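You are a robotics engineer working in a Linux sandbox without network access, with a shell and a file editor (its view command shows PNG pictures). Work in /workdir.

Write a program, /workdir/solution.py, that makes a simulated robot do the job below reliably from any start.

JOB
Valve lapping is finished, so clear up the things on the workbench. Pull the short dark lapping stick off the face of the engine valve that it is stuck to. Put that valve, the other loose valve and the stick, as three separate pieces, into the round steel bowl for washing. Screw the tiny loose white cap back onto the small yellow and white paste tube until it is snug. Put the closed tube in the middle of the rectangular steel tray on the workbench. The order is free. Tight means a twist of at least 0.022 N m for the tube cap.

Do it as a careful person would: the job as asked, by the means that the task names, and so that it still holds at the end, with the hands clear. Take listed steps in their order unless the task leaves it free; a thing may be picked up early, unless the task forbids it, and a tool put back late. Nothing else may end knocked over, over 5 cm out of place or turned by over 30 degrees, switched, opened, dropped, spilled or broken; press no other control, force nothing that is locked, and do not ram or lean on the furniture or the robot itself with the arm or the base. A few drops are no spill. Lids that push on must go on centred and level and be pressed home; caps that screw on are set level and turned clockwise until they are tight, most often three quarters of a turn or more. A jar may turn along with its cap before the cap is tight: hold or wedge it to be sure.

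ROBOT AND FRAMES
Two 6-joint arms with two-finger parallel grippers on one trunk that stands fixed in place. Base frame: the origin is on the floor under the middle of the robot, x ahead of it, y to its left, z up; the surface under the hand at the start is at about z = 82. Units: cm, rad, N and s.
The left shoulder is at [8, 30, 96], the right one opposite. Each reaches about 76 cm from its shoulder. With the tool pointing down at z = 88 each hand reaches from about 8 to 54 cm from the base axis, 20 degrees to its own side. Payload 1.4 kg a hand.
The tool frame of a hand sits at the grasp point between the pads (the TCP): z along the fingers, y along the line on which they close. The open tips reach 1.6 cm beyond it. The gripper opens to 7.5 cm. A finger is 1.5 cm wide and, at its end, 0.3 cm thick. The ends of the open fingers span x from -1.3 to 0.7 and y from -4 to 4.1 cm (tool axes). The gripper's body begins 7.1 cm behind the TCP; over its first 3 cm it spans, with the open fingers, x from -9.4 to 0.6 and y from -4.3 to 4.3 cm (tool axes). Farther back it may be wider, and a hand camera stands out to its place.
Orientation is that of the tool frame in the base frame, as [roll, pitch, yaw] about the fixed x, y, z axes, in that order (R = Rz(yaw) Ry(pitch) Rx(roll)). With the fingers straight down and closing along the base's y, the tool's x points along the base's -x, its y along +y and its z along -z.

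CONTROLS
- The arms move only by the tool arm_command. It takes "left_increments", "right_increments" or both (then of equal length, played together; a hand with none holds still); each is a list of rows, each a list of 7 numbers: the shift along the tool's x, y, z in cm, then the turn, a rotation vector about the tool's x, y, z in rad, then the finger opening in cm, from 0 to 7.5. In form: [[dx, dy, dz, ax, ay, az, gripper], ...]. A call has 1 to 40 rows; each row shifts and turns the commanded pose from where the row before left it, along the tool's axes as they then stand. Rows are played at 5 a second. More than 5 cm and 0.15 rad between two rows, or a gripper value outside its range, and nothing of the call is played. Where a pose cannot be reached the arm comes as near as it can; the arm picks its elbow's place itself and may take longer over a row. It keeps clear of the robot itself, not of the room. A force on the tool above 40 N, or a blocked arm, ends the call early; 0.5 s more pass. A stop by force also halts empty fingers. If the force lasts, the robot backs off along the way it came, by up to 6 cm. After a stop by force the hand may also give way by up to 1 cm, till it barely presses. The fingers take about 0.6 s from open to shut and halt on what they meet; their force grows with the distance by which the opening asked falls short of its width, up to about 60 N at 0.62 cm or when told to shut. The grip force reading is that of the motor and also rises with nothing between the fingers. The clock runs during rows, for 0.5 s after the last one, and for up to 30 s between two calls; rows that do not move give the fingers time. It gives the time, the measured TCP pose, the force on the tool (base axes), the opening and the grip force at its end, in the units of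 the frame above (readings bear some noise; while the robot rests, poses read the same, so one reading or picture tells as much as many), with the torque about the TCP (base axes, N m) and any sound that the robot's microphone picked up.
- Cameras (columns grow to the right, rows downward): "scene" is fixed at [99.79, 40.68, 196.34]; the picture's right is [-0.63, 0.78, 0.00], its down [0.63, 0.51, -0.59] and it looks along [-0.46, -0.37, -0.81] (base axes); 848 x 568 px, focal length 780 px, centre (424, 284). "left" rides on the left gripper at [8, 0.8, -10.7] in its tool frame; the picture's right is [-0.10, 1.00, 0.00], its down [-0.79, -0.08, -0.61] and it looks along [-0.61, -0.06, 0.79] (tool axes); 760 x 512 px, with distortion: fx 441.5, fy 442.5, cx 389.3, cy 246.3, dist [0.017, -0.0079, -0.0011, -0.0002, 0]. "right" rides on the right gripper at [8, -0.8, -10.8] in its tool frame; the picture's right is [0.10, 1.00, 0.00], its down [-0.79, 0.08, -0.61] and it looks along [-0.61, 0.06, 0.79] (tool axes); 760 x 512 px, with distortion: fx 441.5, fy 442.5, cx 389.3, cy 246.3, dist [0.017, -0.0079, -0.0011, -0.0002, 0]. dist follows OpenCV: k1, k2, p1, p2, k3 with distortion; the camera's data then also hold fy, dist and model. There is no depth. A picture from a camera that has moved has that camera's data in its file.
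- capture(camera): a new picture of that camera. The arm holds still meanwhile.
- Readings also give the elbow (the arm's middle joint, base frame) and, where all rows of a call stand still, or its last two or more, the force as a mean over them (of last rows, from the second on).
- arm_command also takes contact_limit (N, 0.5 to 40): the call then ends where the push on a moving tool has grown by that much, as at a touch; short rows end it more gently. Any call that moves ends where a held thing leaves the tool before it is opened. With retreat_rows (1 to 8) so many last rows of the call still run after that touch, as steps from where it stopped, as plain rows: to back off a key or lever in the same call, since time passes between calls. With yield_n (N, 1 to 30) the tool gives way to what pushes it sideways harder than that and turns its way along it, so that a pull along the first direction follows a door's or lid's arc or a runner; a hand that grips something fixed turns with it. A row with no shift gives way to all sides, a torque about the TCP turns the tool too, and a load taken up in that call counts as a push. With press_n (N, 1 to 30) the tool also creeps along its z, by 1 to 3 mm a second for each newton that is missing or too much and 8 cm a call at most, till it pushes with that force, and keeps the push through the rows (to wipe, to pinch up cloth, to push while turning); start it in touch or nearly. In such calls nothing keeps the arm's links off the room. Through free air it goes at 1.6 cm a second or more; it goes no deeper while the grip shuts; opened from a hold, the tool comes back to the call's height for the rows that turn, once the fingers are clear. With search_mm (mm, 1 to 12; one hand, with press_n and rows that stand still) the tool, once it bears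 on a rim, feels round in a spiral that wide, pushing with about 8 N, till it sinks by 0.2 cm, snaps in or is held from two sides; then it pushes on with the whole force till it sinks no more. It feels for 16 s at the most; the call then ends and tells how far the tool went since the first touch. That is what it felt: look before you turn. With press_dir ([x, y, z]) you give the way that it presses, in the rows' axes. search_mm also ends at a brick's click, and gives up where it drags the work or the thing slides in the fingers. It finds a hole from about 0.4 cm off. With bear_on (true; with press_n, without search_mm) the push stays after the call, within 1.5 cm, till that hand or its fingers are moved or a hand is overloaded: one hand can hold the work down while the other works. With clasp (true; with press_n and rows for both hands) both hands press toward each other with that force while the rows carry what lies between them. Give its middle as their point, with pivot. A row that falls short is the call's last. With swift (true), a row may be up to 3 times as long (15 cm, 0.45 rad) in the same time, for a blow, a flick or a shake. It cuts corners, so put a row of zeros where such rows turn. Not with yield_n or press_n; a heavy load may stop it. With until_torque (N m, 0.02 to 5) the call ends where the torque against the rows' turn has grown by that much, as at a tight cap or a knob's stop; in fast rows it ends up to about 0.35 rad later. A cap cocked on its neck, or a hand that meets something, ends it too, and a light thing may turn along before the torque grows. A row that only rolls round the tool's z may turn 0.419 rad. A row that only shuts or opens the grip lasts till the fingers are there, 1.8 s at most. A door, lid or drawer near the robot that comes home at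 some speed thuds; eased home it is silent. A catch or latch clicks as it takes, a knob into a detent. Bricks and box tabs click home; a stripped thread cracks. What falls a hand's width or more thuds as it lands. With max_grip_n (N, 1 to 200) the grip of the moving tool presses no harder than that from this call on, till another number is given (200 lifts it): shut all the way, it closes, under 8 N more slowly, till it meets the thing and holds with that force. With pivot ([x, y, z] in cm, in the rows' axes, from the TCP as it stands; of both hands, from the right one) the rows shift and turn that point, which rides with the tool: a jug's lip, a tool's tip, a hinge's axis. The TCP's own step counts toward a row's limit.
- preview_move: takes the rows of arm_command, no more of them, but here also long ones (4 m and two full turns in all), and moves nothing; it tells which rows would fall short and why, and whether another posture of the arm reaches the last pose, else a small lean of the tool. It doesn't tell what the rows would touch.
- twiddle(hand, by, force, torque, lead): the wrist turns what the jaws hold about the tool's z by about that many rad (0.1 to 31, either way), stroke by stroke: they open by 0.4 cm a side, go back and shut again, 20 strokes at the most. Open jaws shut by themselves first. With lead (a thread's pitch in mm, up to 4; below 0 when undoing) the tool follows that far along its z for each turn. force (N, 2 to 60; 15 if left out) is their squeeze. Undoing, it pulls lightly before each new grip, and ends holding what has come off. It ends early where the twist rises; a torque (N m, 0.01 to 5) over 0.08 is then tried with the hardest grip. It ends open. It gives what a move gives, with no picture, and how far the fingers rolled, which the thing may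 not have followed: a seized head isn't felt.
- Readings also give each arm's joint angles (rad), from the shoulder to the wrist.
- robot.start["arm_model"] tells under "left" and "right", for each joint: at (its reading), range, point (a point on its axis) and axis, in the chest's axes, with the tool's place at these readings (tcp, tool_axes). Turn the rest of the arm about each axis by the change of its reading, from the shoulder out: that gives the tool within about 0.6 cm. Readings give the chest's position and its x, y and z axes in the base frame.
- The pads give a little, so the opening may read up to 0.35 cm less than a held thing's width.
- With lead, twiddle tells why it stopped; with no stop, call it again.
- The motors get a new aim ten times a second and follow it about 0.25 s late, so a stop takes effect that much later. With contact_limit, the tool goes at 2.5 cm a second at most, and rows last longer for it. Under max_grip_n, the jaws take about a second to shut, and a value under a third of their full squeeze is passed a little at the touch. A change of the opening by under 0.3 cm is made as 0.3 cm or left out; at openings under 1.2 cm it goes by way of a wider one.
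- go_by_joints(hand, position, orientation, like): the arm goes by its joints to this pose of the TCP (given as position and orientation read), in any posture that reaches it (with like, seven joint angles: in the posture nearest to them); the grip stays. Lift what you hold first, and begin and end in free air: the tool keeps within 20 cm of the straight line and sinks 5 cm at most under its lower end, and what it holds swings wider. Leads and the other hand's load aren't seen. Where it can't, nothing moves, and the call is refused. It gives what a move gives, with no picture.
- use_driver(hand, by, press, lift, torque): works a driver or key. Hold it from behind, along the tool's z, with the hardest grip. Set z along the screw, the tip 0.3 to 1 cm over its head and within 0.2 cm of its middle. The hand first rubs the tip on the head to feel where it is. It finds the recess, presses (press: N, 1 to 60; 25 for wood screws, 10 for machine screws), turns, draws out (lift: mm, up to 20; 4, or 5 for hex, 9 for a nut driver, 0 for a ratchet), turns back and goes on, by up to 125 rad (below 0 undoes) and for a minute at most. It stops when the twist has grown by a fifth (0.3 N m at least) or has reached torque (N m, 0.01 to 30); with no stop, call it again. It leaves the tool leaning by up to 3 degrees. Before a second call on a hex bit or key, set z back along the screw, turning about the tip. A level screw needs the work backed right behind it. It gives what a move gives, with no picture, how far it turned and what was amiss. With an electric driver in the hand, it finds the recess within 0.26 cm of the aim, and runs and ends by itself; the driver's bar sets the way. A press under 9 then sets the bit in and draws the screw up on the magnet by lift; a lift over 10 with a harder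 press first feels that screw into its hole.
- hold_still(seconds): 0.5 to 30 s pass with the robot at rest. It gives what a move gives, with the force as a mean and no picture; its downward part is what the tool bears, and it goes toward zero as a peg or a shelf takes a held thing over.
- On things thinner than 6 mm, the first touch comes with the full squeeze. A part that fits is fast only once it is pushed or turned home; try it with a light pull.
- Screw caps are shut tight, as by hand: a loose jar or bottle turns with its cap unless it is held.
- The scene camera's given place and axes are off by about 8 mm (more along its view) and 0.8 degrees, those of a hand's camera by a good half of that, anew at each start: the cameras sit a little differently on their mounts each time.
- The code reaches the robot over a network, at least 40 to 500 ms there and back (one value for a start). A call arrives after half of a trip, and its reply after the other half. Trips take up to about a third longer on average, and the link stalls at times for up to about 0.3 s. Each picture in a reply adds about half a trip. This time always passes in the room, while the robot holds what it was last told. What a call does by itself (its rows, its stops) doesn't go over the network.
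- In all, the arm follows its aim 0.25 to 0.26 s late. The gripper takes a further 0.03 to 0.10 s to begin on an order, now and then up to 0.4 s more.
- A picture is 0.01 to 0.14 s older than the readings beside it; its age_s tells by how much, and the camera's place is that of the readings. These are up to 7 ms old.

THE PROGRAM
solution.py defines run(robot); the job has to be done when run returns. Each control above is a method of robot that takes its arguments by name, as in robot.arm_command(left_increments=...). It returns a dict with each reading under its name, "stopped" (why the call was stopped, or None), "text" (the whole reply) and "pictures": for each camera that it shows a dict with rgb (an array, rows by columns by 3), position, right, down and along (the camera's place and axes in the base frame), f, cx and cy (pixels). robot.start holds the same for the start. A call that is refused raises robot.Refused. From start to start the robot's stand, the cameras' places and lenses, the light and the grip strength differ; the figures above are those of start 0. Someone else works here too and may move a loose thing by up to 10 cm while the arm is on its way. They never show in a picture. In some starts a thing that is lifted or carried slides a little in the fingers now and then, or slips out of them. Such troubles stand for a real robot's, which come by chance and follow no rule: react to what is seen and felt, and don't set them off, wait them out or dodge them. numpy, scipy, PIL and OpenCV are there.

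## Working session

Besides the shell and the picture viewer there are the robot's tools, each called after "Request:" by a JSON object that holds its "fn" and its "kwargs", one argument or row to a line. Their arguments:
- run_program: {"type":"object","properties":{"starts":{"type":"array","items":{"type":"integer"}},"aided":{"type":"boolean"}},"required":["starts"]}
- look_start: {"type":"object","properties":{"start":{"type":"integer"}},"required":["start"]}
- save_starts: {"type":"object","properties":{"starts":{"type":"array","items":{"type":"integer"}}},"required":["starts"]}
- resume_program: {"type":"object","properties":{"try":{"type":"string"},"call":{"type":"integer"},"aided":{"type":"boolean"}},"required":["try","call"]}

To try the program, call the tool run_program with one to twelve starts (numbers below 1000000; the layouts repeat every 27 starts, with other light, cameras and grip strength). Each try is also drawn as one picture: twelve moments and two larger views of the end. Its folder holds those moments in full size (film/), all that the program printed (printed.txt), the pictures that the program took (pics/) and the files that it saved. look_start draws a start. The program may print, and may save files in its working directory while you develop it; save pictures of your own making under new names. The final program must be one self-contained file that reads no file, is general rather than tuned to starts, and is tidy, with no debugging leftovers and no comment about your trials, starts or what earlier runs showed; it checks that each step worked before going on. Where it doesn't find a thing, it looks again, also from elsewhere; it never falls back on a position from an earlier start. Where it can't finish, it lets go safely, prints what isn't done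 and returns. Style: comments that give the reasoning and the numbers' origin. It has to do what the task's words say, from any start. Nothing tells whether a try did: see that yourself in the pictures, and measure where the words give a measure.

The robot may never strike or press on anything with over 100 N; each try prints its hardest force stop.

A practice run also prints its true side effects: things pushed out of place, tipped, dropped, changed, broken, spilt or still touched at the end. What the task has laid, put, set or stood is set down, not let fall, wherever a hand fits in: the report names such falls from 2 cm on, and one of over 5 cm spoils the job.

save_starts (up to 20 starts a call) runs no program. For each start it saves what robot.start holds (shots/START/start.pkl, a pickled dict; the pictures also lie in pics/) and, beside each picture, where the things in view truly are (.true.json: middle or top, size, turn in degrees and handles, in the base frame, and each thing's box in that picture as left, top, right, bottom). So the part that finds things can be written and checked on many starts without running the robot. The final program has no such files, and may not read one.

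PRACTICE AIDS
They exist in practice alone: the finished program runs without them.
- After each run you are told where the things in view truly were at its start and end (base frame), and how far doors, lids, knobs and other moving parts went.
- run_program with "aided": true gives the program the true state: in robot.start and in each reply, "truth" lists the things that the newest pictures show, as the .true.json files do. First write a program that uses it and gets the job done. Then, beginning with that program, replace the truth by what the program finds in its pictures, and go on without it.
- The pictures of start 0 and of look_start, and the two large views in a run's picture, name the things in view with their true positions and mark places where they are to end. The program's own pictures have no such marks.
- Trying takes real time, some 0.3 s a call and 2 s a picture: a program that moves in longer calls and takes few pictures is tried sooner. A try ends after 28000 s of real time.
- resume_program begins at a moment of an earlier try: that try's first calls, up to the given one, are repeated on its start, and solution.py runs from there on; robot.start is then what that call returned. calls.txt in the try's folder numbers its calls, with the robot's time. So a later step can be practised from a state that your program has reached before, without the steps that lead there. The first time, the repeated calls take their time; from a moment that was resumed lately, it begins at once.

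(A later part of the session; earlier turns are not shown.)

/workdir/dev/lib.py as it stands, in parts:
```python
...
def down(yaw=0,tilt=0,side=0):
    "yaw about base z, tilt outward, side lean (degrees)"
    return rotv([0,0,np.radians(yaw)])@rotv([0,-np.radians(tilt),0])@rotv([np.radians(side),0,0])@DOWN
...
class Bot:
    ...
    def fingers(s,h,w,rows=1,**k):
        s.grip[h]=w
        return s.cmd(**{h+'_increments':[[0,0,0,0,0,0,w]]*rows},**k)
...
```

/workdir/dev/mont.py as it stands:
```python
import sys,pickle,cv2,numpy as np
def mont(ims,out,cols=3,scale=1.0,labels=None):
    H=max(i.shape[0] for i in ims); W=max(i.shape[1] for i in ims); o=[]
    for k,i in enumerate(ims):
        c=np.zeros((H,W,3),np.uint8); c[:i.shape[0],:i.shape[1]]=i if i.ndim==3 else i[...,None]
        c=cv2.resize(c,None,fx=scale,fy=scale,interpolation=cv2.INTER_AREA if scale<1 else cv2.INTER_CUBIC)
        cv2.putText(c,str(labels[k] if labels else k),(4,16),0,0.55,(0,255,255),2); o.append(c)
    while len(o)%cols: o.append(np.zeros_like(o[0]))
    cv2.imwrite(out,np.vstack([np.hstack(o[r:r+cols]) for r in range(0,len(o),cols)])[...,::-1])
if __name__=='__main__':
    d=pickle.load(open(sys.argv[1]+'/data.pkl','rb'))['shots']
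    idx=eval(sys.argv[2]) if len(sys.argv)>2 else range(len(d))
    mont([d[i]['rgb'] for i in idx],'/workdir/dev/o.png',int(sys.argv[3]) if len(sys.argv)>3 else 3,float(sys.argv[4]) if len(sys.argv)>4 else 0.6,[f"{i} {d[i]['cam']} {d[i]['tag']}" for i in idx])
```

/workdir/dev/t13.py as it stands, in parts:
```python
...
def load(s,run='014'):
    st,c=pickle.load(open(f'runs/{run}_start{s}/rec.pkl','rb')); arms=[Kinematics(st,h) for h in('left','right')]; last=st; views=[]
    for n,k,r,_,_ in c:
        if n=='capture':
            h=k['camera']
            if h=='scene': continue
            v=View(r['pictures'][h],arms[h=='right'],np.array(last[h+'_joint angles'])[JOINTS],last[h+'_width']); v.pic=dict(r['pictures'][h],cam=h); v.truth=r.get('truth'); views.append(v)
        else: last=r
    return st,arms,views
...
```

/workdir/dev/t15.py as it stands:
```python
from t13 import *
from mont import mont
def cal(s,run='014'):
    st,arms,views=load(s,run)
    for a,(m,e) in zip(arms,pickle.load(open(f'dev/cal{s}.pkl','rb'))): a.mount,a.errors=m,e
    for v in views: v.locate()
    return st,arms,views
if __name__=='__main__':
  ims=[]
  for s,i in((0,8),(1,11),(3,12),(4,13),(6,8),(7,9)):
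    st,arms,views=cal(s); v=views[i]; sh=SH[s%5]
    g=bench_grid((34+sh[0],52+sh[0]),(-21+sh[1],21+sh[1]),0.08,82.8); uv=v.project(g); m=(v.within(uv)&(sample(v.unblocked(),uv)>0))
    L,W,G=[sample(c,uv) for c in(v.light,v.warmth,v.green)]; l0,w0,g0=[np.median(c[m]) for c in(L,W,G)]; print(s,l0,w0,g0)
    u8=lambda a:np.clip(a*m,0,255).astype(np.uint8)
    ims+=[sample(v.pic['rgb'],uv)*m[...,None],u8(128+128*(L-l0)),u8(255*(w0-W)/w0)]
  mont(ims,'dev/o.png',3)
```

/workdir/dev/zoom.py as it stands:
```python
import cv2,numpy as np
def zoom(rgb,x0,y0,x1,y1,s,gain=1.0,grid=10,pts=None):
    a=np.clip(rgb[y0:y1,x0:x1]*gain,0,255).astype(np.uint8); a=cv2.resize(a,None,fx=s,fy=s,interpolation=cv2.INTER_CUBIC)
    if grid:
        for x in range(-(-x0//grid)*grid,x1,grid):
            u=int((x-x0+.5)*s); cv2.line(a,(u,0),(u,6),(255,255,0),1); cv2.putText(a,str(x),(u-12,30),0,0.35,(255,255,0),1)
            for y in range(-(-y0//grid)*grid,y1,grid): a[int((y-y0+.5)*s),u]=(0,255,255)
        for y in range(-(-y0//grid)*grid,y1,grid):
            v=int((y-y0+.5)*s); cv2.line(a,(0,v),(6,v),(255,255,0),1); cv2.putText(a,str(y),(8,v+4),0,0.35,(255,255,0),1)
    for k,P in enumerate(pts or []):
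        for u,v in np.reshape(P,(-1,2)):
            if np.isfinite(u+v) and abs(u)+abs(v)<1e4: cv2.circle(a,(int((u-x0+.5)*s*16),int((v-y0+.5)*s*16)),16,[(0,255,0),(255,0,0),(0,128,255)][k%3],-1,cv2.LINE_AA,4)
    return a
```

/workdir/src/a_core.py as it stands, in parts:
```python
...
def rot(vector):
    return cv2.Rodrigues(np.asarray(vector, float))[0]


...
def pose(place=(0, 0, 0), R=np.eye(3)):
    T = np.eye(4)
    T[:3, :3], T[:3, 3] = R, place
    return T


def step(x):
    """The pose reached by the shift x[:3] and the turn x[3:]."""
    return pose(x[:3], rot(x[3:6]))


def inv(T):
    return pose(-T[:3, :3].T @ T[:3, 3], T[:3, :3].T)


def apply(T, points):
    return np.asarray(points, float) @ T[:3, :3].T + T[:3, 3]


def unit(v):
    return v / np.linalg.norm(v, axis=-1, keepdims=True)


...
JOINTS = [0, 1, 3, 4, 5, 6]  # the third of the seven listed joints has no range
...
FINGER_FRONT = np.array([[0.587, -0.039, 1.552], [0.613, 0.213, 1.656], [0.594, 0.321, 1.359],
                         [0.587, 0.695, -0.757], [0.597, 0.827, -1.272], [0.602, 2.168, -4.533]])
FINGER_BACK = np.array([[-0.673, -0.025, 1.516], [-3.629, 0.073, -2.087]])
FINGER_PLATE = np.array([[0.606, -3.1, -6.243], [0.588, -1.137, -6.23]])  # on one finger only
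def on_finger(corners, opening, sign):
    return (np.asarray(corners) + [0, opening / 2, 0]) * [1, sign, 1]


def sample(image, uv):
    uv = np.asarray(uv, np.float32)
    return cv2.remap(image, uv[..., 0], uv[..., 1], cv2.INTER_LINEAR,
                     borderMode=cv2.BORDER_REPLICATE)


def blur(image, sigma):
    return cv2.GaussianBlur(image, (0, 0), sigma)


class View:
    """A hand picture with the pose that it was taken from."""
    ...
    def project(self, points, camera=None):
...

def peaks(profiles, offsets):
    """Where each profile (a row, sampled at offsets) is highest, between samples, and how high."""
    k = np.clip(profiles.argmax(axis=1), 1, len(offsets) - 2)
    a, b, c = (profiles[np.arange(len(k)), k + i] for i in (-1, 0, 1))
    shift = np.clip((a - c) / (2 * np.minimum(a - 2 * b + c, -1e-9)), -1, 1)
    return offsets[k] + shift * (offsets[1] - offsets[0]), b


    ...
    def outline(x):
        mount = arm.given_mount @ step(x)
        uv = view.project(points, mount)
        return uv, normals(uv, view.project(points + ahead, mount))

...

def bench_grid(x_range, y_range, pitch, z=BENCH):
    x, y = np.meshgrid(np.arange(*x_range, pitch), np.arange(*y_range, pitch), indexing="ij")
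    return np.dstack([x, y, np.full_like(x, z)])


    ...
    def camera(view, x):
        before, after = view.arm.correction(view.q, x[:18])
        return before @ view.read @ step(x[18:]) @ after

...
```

View /workdir/dev/o.png

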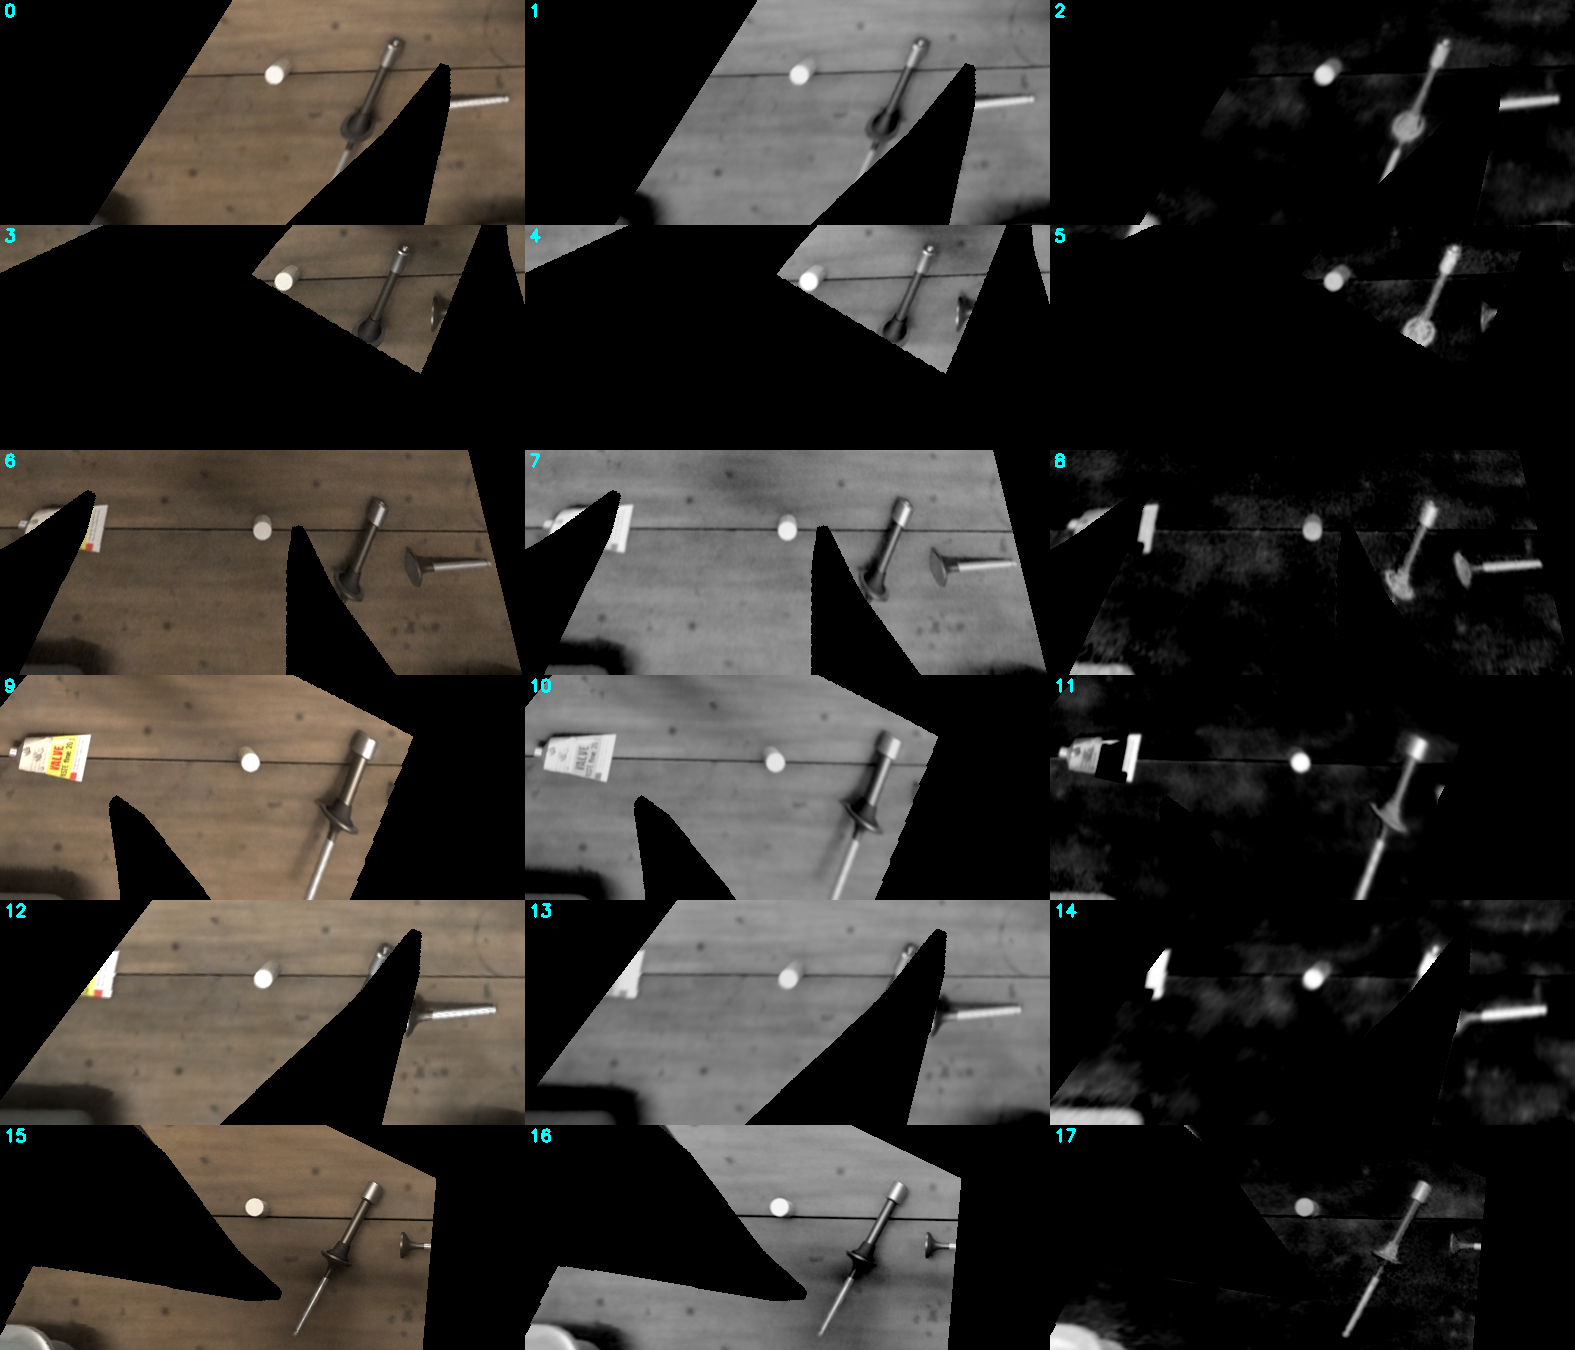

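```bash
cd /workdir; python3 - <<'E'
import sys; sys.path.insert(0,'dev')
import pickle; from mont import mont; from zoom import zoom
d=pickle.load(open('runs/008_start5/data.pkl','rb'))['shots']; e=pickle.load(open('runs/011_start5/data.pkl','rb'))['shots']
print([(i,p['cam'],p['tag']) for i,p in enumerate(d)],[(i,p['cam'],p['tag']) for i,p in enumerate(e)])
mont([zoom(p['rgb'],290,70,490,330,2.2,1.4,0) for p in (d[14],d[20],d[22],d[24],d[9],d[17],e[3],e[-2])],'dev/o.png',4)
E
```

```text
[(0, 'left', ''), (1, 'left', ''), (2, 'left', ''), (3, 'left', ''), (4, 'left', 'grip'), (5, 'left', 'lift'), (6, 'right', ''), (7, 'right', ''), (8, 'right', ''), (9, 'right', ''), (10, 'right', 'grip'), (11, 'right', 'lift'), (12, 'right', ''), (13, 'right', ''), (14, 'left', '8 -150'), (15, 'right', '8 -150'), (16, 'left', '5 -180'), (17, 'right', '5 -180'), (18, 'left', '5 -150'), (19, 'right', '5 -150'), (20, 'left', '5 -120'), (21, 'right', '5 -120'), (22, 'left', '5 -90'), (23, 'right', '5 -90'), (24, 'left', '5 -60'), (25, 'right', '5 -60'), (26, 'left', '5 -120'), (27, 'right', '5 -120')] [(0, 'left', ''), (1, 'right', ''), (2, 'left', 's0'), (3, 'left', 'back'), (4, 'left', 'back'), (5, 'left', 'back'), (6, 'left', 'back'), (7, 'left', 'back'), (8, 'left', 'back'), (9, 'left', 'back'), (10, 'left', 'back'), (11, 'left', 'back'), (12, 'left', 'back'), (13, 'left', 'back'), (14, 'left', 'back'), (15, 'left', 'end'), (16, 'right', 'end')]
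```

View /workdir/dev/o.png

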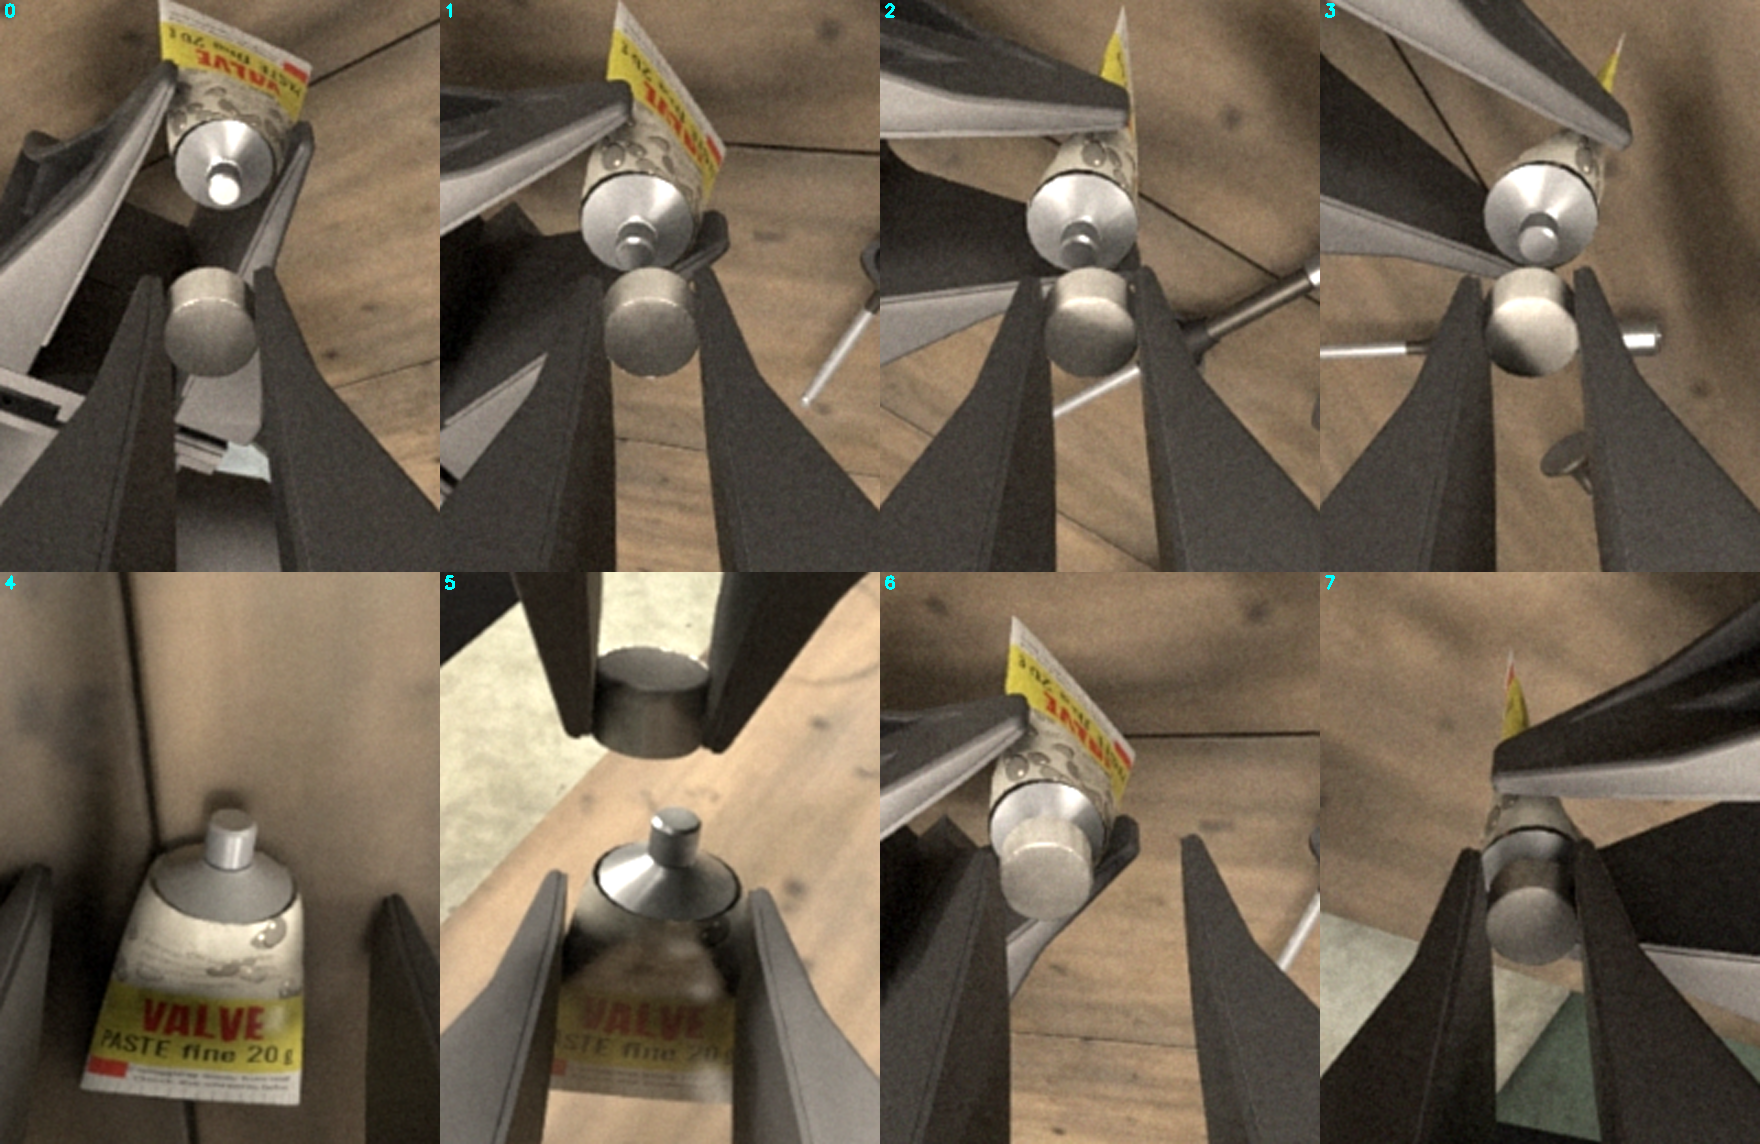

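```bash
cd /workdir; python3 - <<'E'
s=open('src/a_core.py').read()
i=s.index('def peaks('); j=s.index('def bench_grid(')
new='''def edge_map(view):
    """Each pixel's gradient as a tensor (xx, xy, yy), with strong edges toned down."""
    layers = np.dstack([view.light, 2 * view.warmth])
    gx, gy = (cv2.Sobel(layers, -1, *order) / 8 for order in ((1, 0), (0, 1)))
    products = np.dstack([(gx * gx).sum(2), (gx * gy).sum(2), (gy * gy).sum(2)])
    return products / (np.sqrt(products[..., :1] + products[..., 2:]) + 0.01)


def edge_strength(edges, uv, n):
    """How strong an edge runs through the pixels uv, across the normals n."""
    t = sample(edges, uv)
    return np.maximum(t[..., 0] * n[..., 0] ** 2 + 2 * t[..., 1] * n[..., 0] * n[..., 1]
                      + t[..., 2] * n[..., 1] ** 2, 0)


def segment(a, b, count):
    """Outline points along a line, each paired with a point a little further on."""
    t = (np.arange(count)[:, None, None] + np.array([[0.5], [0.6]])) / count
    return np.asarray(a) + np.subtract(b, a) * t


def with_normals(uv):
    """Pixels of an outline's points and the normals there, from its projected point pairs."""
    along = unit(uv[..., 1, :] - uv[..., 0, :] + 1e-9)
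    return uv[..., 0, :], along[..., ::-1] * [-1, 1]


def snap_outline(outline, edge_maps, x, spread, reaches):
    """Move the unknowns x until an outline lies on the pictures' edges.

    outline(x) gives the projected point pairs for each edge map; x is expected within
    `spread` of zero. Returns x and, for each map, which points found their edge."""
    for reach in reaches:
        offsets, marks = np.arange(-reach, reach + 0.1, 0.5), []
        for edges, pairs in zip(edge_maps, outline(x)):
            uv, n = with_normals(pairs)
            profile = edge_strength(edges, uv[:, None] + n[:, None] * offsets[:, None], n[:, None])
            k = np.clip((profile * np.exp(-0.3 * (offsets / reach) ** 2)).argmax(axis=1), 1, len(offsets) - 2)
            a, b, c = (profile[np.arange(len(k)), k + i] for i in (-1, 0, 1))
            shift = offsets[k] + 0.5 * np.clip((a - c) / (2 * np.minimum(a - 2 * b + c, -1e-9)), -1, 1)
            marks.append((uv + n * shift[:, None], n, np.clip(b / 0.04, 0, 1)))

        def misses(x):
            return [((pairs[:, 0] - uv) * n).sum(axis=1) for pairs, (uv, n, _) in zip(outline(x), marks)]

        def cost(x):  # a point that is far off is on some other edge, and counts little
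            soft = [np.arctan(m * 3 / reach) * reach / 3 * mark[2] for m, mark in zip(misses(x), marks)]
            return np.concatenate(soft + [0.7 * x / spread])

        x = least_squares(cost, x, x_scale=spread, max_nfev=12).x
    return x, [(np.abs(m) < 1) & (mark[2] > 0.3) for m, mark in zip(misses(x), marks)]


# ---------------------------------------------------------------- calibration

def calibrate_mount(arm, views):
    """Find the camera's true place on the hand from the outline of the open fingers.

    The fingers stand still in the views while the room behind them changes, so their
    edges are the ones that survive averaging. Returns the share of the outline that fits."""
    edges, view = np.mean([edge_map(view) for view in views], axis=0), views[0]
    front, back = FINGER_FRONT, FINGER_BACK
    lines = [(front[0], front[1], 4), (front[2], front[3], 12), (front[4], front[5], 12),
             (back[0], back[1], 14), (front[0], back[0], 5)]
    points = np.vstack([on_finger(segment(*line), view.opening, sign) for sign in (1, -1) for line in lines]
                       + [on_finger(segment(*FINGER_PLATE, 10), view.opening, arm.mirror)])
    # The camera may sit a centimetre off: try all shifts first, then fit shift and turn.
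    lateral, axial = np.arange(-1.4, 1.41, 0.08), np.arange(-1.8, 1.81, 0.2)
    shifts = np.array(list(itertools.product(lateral, lateral, axial)))
    uv = view.project(points[:, 0] - (shifts @ arm.given_mount[:3, :3].T)[:, None], arm.given_mount)
    strength = edge_strength(blur(edges, 2), uv, with_normals(view.project(points, arm.given_mount))[1])
    x = np.r_[shifts[np.sqrt(strength).mean(axis=1).argmax()], 0, 0, 0]
    x, fits = snap_outline(lambda x: [view.project(points, arm.given_mount @ step(x))], [edges],
                           x, np.repeat([1.0, 0.008], 3), (6, 4, 2, 2))
    arm.mount = arm.given_mount @ step(x)
    return fits[0].mean()


'''
s=s[:i]+new+s[j:]
open('src/a_core.py','w').write(s)
E
python3 dev/t13.py | grep -v '^  ' ; cat > dev/t16.py <<'E'
from t15 import *
from zoom import zoom
def old_views(run,s=5):
    st,arms,_=cal(s); out=[]
    for p in pickle.load(open(f'runs/{run}_start{s}/data.pkl','rb'))['shots']:
        h=p['cam']; v=View(p,arms[h=='right'],np.array(p['state'][h+'_joint angles'])[JOINTS],p['state'][h+'_width']); v.pic=p; v.truth=p['truth']; out.append(v)
    return arms,out
def ring(s,r,n):
    a=(np.arange(n)[:,None]+[0,.1])*2*np.pi/n
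    return np.stack([s+0*a,r*np.cos(a),r*np.sin(a)],-1)
def sides(eye,s0,s1,r,n):
    e=unit(np.cross([1,0,0],eye))*r
    return np.vstack([segment(k*e+[s0,0,0],k*e+[s1,0,0],n) for k in(1,-1)])
def in_cyl(X,s0,s1,r): return (X[...,0]>s0+.02)&(X[...,0]<s1-.02)&(np.hypot(X[...,1],X[...,2])<r-.02)
def in_hand(X,w):
    x,y,z=X[...,0],np.abs(X[...,1])-w/2,X[...,2]
    return (z<1.7)&(x<0.7)&(x>-0.75-0.85*(1.6-z))&(y>-0.06)&(y<np.interp(z,[-4.5,-1,1.6],[2.3,0.85,0.35]))
STEPS=np.r_[np.arange(0.05,1,0.05),np.arange(1,8,0.12)]
def show(v,sets,size=420,gain=1.5,r=None):
    a=np.vstack([np.reshape(u,(-1,2)) for u in sets]); c=(a.min(0)+a.max(0))/2; r=r or int(min(250,(a.max(0)-a.min(0)).max()/2+12))
    x=int(np.clip(c[0]-r,0,760-2*r)); y=int(np.clip(c[1]-r,0,512-2*r))
    return zoom(v.pic['rgb'],x,y,x+2*r,y+2*r,size/(2*r),gain,0,sets)
if __name__=='__main__':
    np.set_printoptions(precision=3)
    arms,vs=old_views('008'); pairs=[(vs[i],vs[i+1]) for i in(14,16,18,20,22,24)]
    D0=np.array([.88,.73,.73, .51,.32,.95,.96,6.24,1.97,-.6,0,.5,1.9]) # cap h,rtop,rbot; nozzle len,r; shoulder s,r; L, half, zoff, yoff
    def tube_pts(D,eye):
        return np.vstack([ring(0,D[4],16),sides(eye,-D[3],0,D[4],4),ring(-D[5],D[6],40),segment([-D[7],-D[8]+D[10],D[9]],[-D[7],D[8]+D[10],D[9]],20)]+[segment([-D[7],k*D[8]+D[10],D[9]],[-D[7]+D[11],k*D[12]+D[10],D[9]+.03],3) for k in(1,-1)])
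    def cap_pts(D,eye): return np.vstack([ring(0,D[1],32),ring(-D[0],D[2],32),sides(eye,-D[0],0,D[2],5)])
    TU=pose([1.95,0,0.9],rot([np.pi,0,0])@rot([0,-.05,0])); CA=pose([-.1,0,0.92],rot([0,np.pi/2,0]))
    def poses(x,k):
        l,r=pairs[k]; d=x[25+3*k:28+3*k]
        tu=r.tool@TU@step(x[:6]); ca=l.tool@CA@step(x[6:12])
        return [(l,pose(-d)@tu,ca),(r,tu,pose(d)@ca)]
    def pts(x):
        D=D0+x[12:25]
        return [(v,tu,ca,apply(T,f(D,apply(inv(T),v.camera[:3,3])))) for k in range(len(pairs)) for v,tu,ca in poses(x,k) for T,f in((tu,tube_pts),(ca,cap_pts))]
    x=np.zeros(25+3*len(pairs)); E=[edge_map(v) for p in pairs for v in p for _ in(0,1)]
    for reaches,sd in(((10,8,6),.3),((6,4,3),.5),((3,2,2),1)):
        keep=[]; D=D0+x[12:25]
        for i,(v,tu,ca,P) in enumerate(pts(x)):
            ray=P[:,:1]+unit(v.camera[:3,3]-P[:,:1])*STEPS[:,None]; l,r=pairs[i//4]
            bad=in_cyl(apply(inv(tu),ray),-D[3],0,D[4])|in_cyl(apply(inv(tu),ray),-2.5,-D[5],D[6])|in_cyl(apply(inv(ca),ray),-D[0],0,D[1])|in_hand(apply(inv(l.tool),ray),1.5)|in_hand(apply(inv(r.tool),ray),2.8)
            keep.append(~bad.any(1))
        out=lambda x:[v.project(P[k]) for (v,_,_,P),k in zip(pts(x),keep)]
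        spread=np.r_[.3,.1,.3,.1,.1,.05, .3,.1,.3,.001,.1,.03, np.array([.05]*7+[.2,.1,.5,.1,.001,.1])*sd,[.15]*3*len(pairs)]
        x,fits=snap_outline(out,E,x,spread,reaches)
    print(TU@step(x[:6]),CA@step(x[6:12]),D0+x[12:25],x[25:].reshape(-1,3),np.round([f.mean() for f in fits],2),sep='\n')
    U=out(x); mont([show(pairs[k][c],[U[4*k+2*c][:,0],U[4*k+2*c+1][:,0]],520) for k,c in((0,0),(1,0),(3,0),(5,0),(1,1),(2,1))],'dev/o.png',3)
E
python3 dev/t16.py
```

```text
0 left 1.00 [ 0.13 -0.52 -1.01] vs old [ 0.09 -0.    0.  ] [-0.01 -0.31  0.19]
0 right 1.00 [ 0.13 -0.14  0.39] vs old [-0.1  -0.02 -0.01] [-0.08  0.36 -0.17]
1 left 1.00 [-0.41 -0.23 -0.71] vs old [ 0. -0.  0.] [-0.01 -0.01  0.04]
1 right 0.99 [ 0.12 -0.68 -0.74] vs old [-0.03 -0.08  0.1 ] [-0.22  0.15  0.04]
2 left 0.99 [ 0.55 -0.14  0.06] vs old [ 0.   -0.    0.01] [ 0.02 -0.01 -0.01]
2 right 0.99 [-0.27 -0.71  0.23] vs old [ 0.25 -0.09  0.19] [-0.1 -0.7  0.7]
3 left 0.99 [-0.02  0.28 -0.01] vs old [ 0.11 -0.02 -0.  ] [-0.13 -0.41  0.2 ]
3 right 0.97 [0.3  0.14 0.1 ] vs old [0.17 0.04 0.  ] [ 0.24 -0.62  0.2 ]
4 left 1.00 [0.3  0.54 0.07] vs old [ 0.03 -0.02 -0.  ] [-0.09 -0.1   0.07]
4 right 1.00 [ 0.21 -0.08  0.78] vs old [-0.04 -0.01 -0.01] [-0.05  0.13 -0.07]
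5 left 0.99 [ 0.04  0.02 -0.21] vs old [-0.    0.02  0.  ] [0.13 0.02 0.02]
5 right 0.99 [-0.04 -0.43 -0.07] vs old [ 0.12  0.03 -0.  ] [ 0.2  -0.46  0.2 ]
6 left 1.00 [-0.49 -0.49 -0.39] vs old [-0.11  0.02  0.01] [ 0.12  0.39 -0.12]
6 right 0.98 [-0.6  -0.13  0.08] vs old [ 0.07  0.01 -0.01] [ 0.1  -0.28  0.12]
7 left 1.00 [-0.05 -0.11 -0.7 ] vs old [-0.02 -0.    0.01] [ 0.    0.08 -0.02]
7 right 0.98 [ 0.42  0.12 -0.09] vs old [0.9  0.18 0.05] [ 0.9  -3.21  1.29]Traceback (most recent call last):
  File "/workdir/dev/t16.py", line 47, in <module>
    x,fits=snap_outline(out,E,x,spread,reaches)
           ~~~~~~~~~~~~^^^^^^^^^^^^^^^^^^^^^^^^
  File "/workdir/src/a_core.py", line 240, in snap_outline
    profile = edge_strength(edges, uv[:, None] + n[:, None] * offsets[:, None], n[:, None])
  File "/workdir/src/a_core.py", line 214, in edge_strength
    t = sample(edges, uv)
  File "/workdir/src/a_core.py", line 146, in sample
    return cv2.remap(image, uv[..., 0], uv[..., 1], cv2.INTER_LINEAR,
           ~~~~~~~~~^^^^^^^^^^^^^^^^^^^^^^^^^^^^^^^^^^^^^^^^^^^^^^^^^
                     borderMode=cv2.BORDER_REPLICATE)
                     ^^^^^^^^^^^^^^^^^^^^^^^^^^^^^^^^
cv2.error: OpenCV(4.12.0) /io/opencv/modules/imgproc/src/imgwarp.cpp:1703: error: (-215:Assertion failed) !_map1.empty() in function 'remap'
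```

View /workdir/dev/o.png

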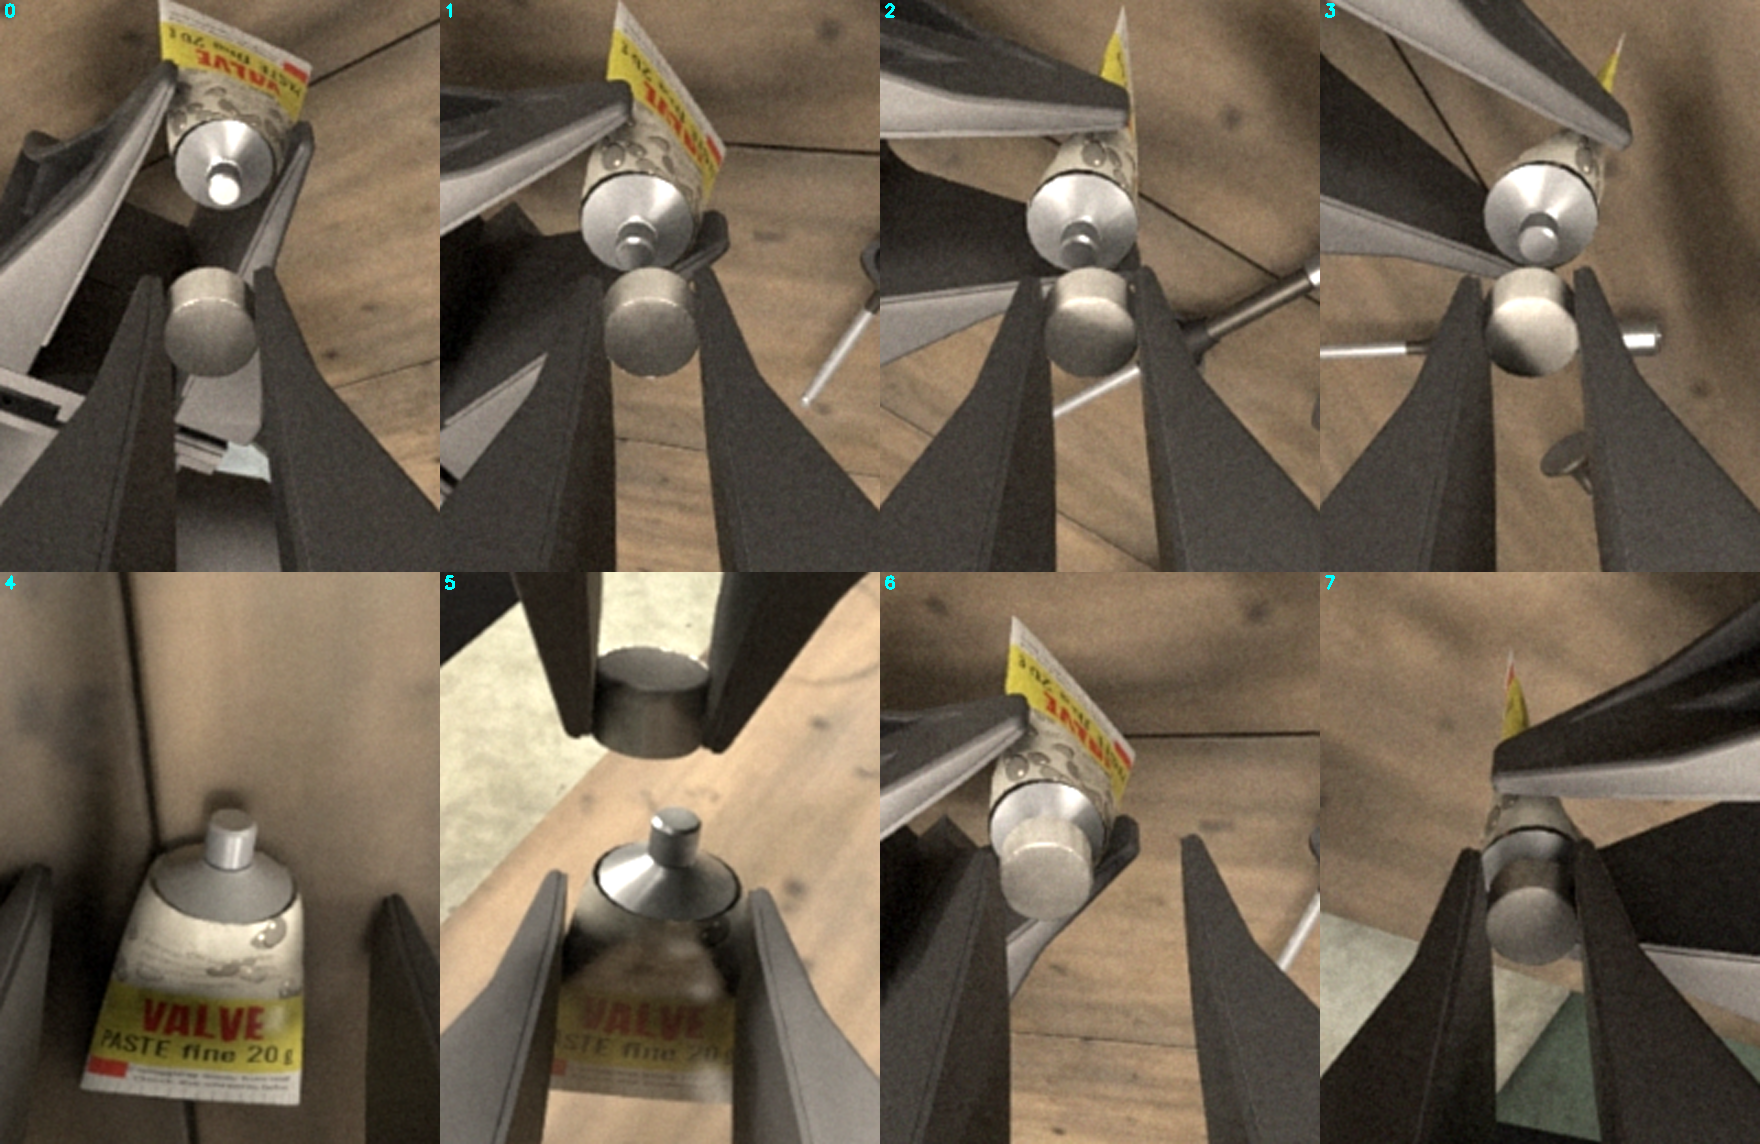

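```bash
cd /workdir; python3 - <<'E'
s=open('src/a_core.py').read()
i=s.index('def sample('); j=s.index('def blur(')
s=s[:i]+'''def sample(image, uv):
    """The image's values at the pixels uv (any shape; remap wants rows under 32768 long)."""
    count = uv[..., 0].size
    rows = np.zeros((count // 1024 + 1, 1024, 2), np.float32)
    rows.reshape(-1, 2)[:count] = uv.reshape(-1, 2)
    values = cv2.remap(image, rows, None, cv2.INTER_LINEAR, borderMode=cv2.BORDER_REPLICATE)
    return values.reshape(-1, *image.shape[2:])[:count].reshape(uv.shape[:-1] + image.shape[2:])


'''+s[j:]
open('src/a_core.py','w').write(s)
E
python3 dev/t16.py
```

```text
[[ 0.998  0.022 -0.051  2.065]
 [ 0.022 -1.     0.005  0.089]
 [-0.051 -0.006 -0.999  0.789]
 [ 0.     0.     0.     1.   ]]
[[ 0.017  0.     1.    -0.079]
 [-0.002  1.     0.     0.002]
 [-1.    -0.002  0.017  0.89 ]
 [ 0.     0.     0.     1.   ]]
[ 0.835  0.709  0.721  0.51   0.326  0.923  0.952  6.219  1.993 -0.71   0.016  0.5    1.924]
[[ 0.056  0.058  0.024]
 [-0.004 -0.037  0.051]
 [-0.102 -0.124  0.043]
 [-0.053 -0.075  0.034]
 [-0.103 -0.03   0.097]
 [-0.084 -0.021  0.03 ]]
[0.88 0.76 0.89 0.52 0.75 0.85 0.86 0.84 0.89 0.66 0.88 0.71 0.87 0.76 0.92 1.   0.65 0.93 0.99 0.42 0.79 0.9  0.99 0.96]
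```

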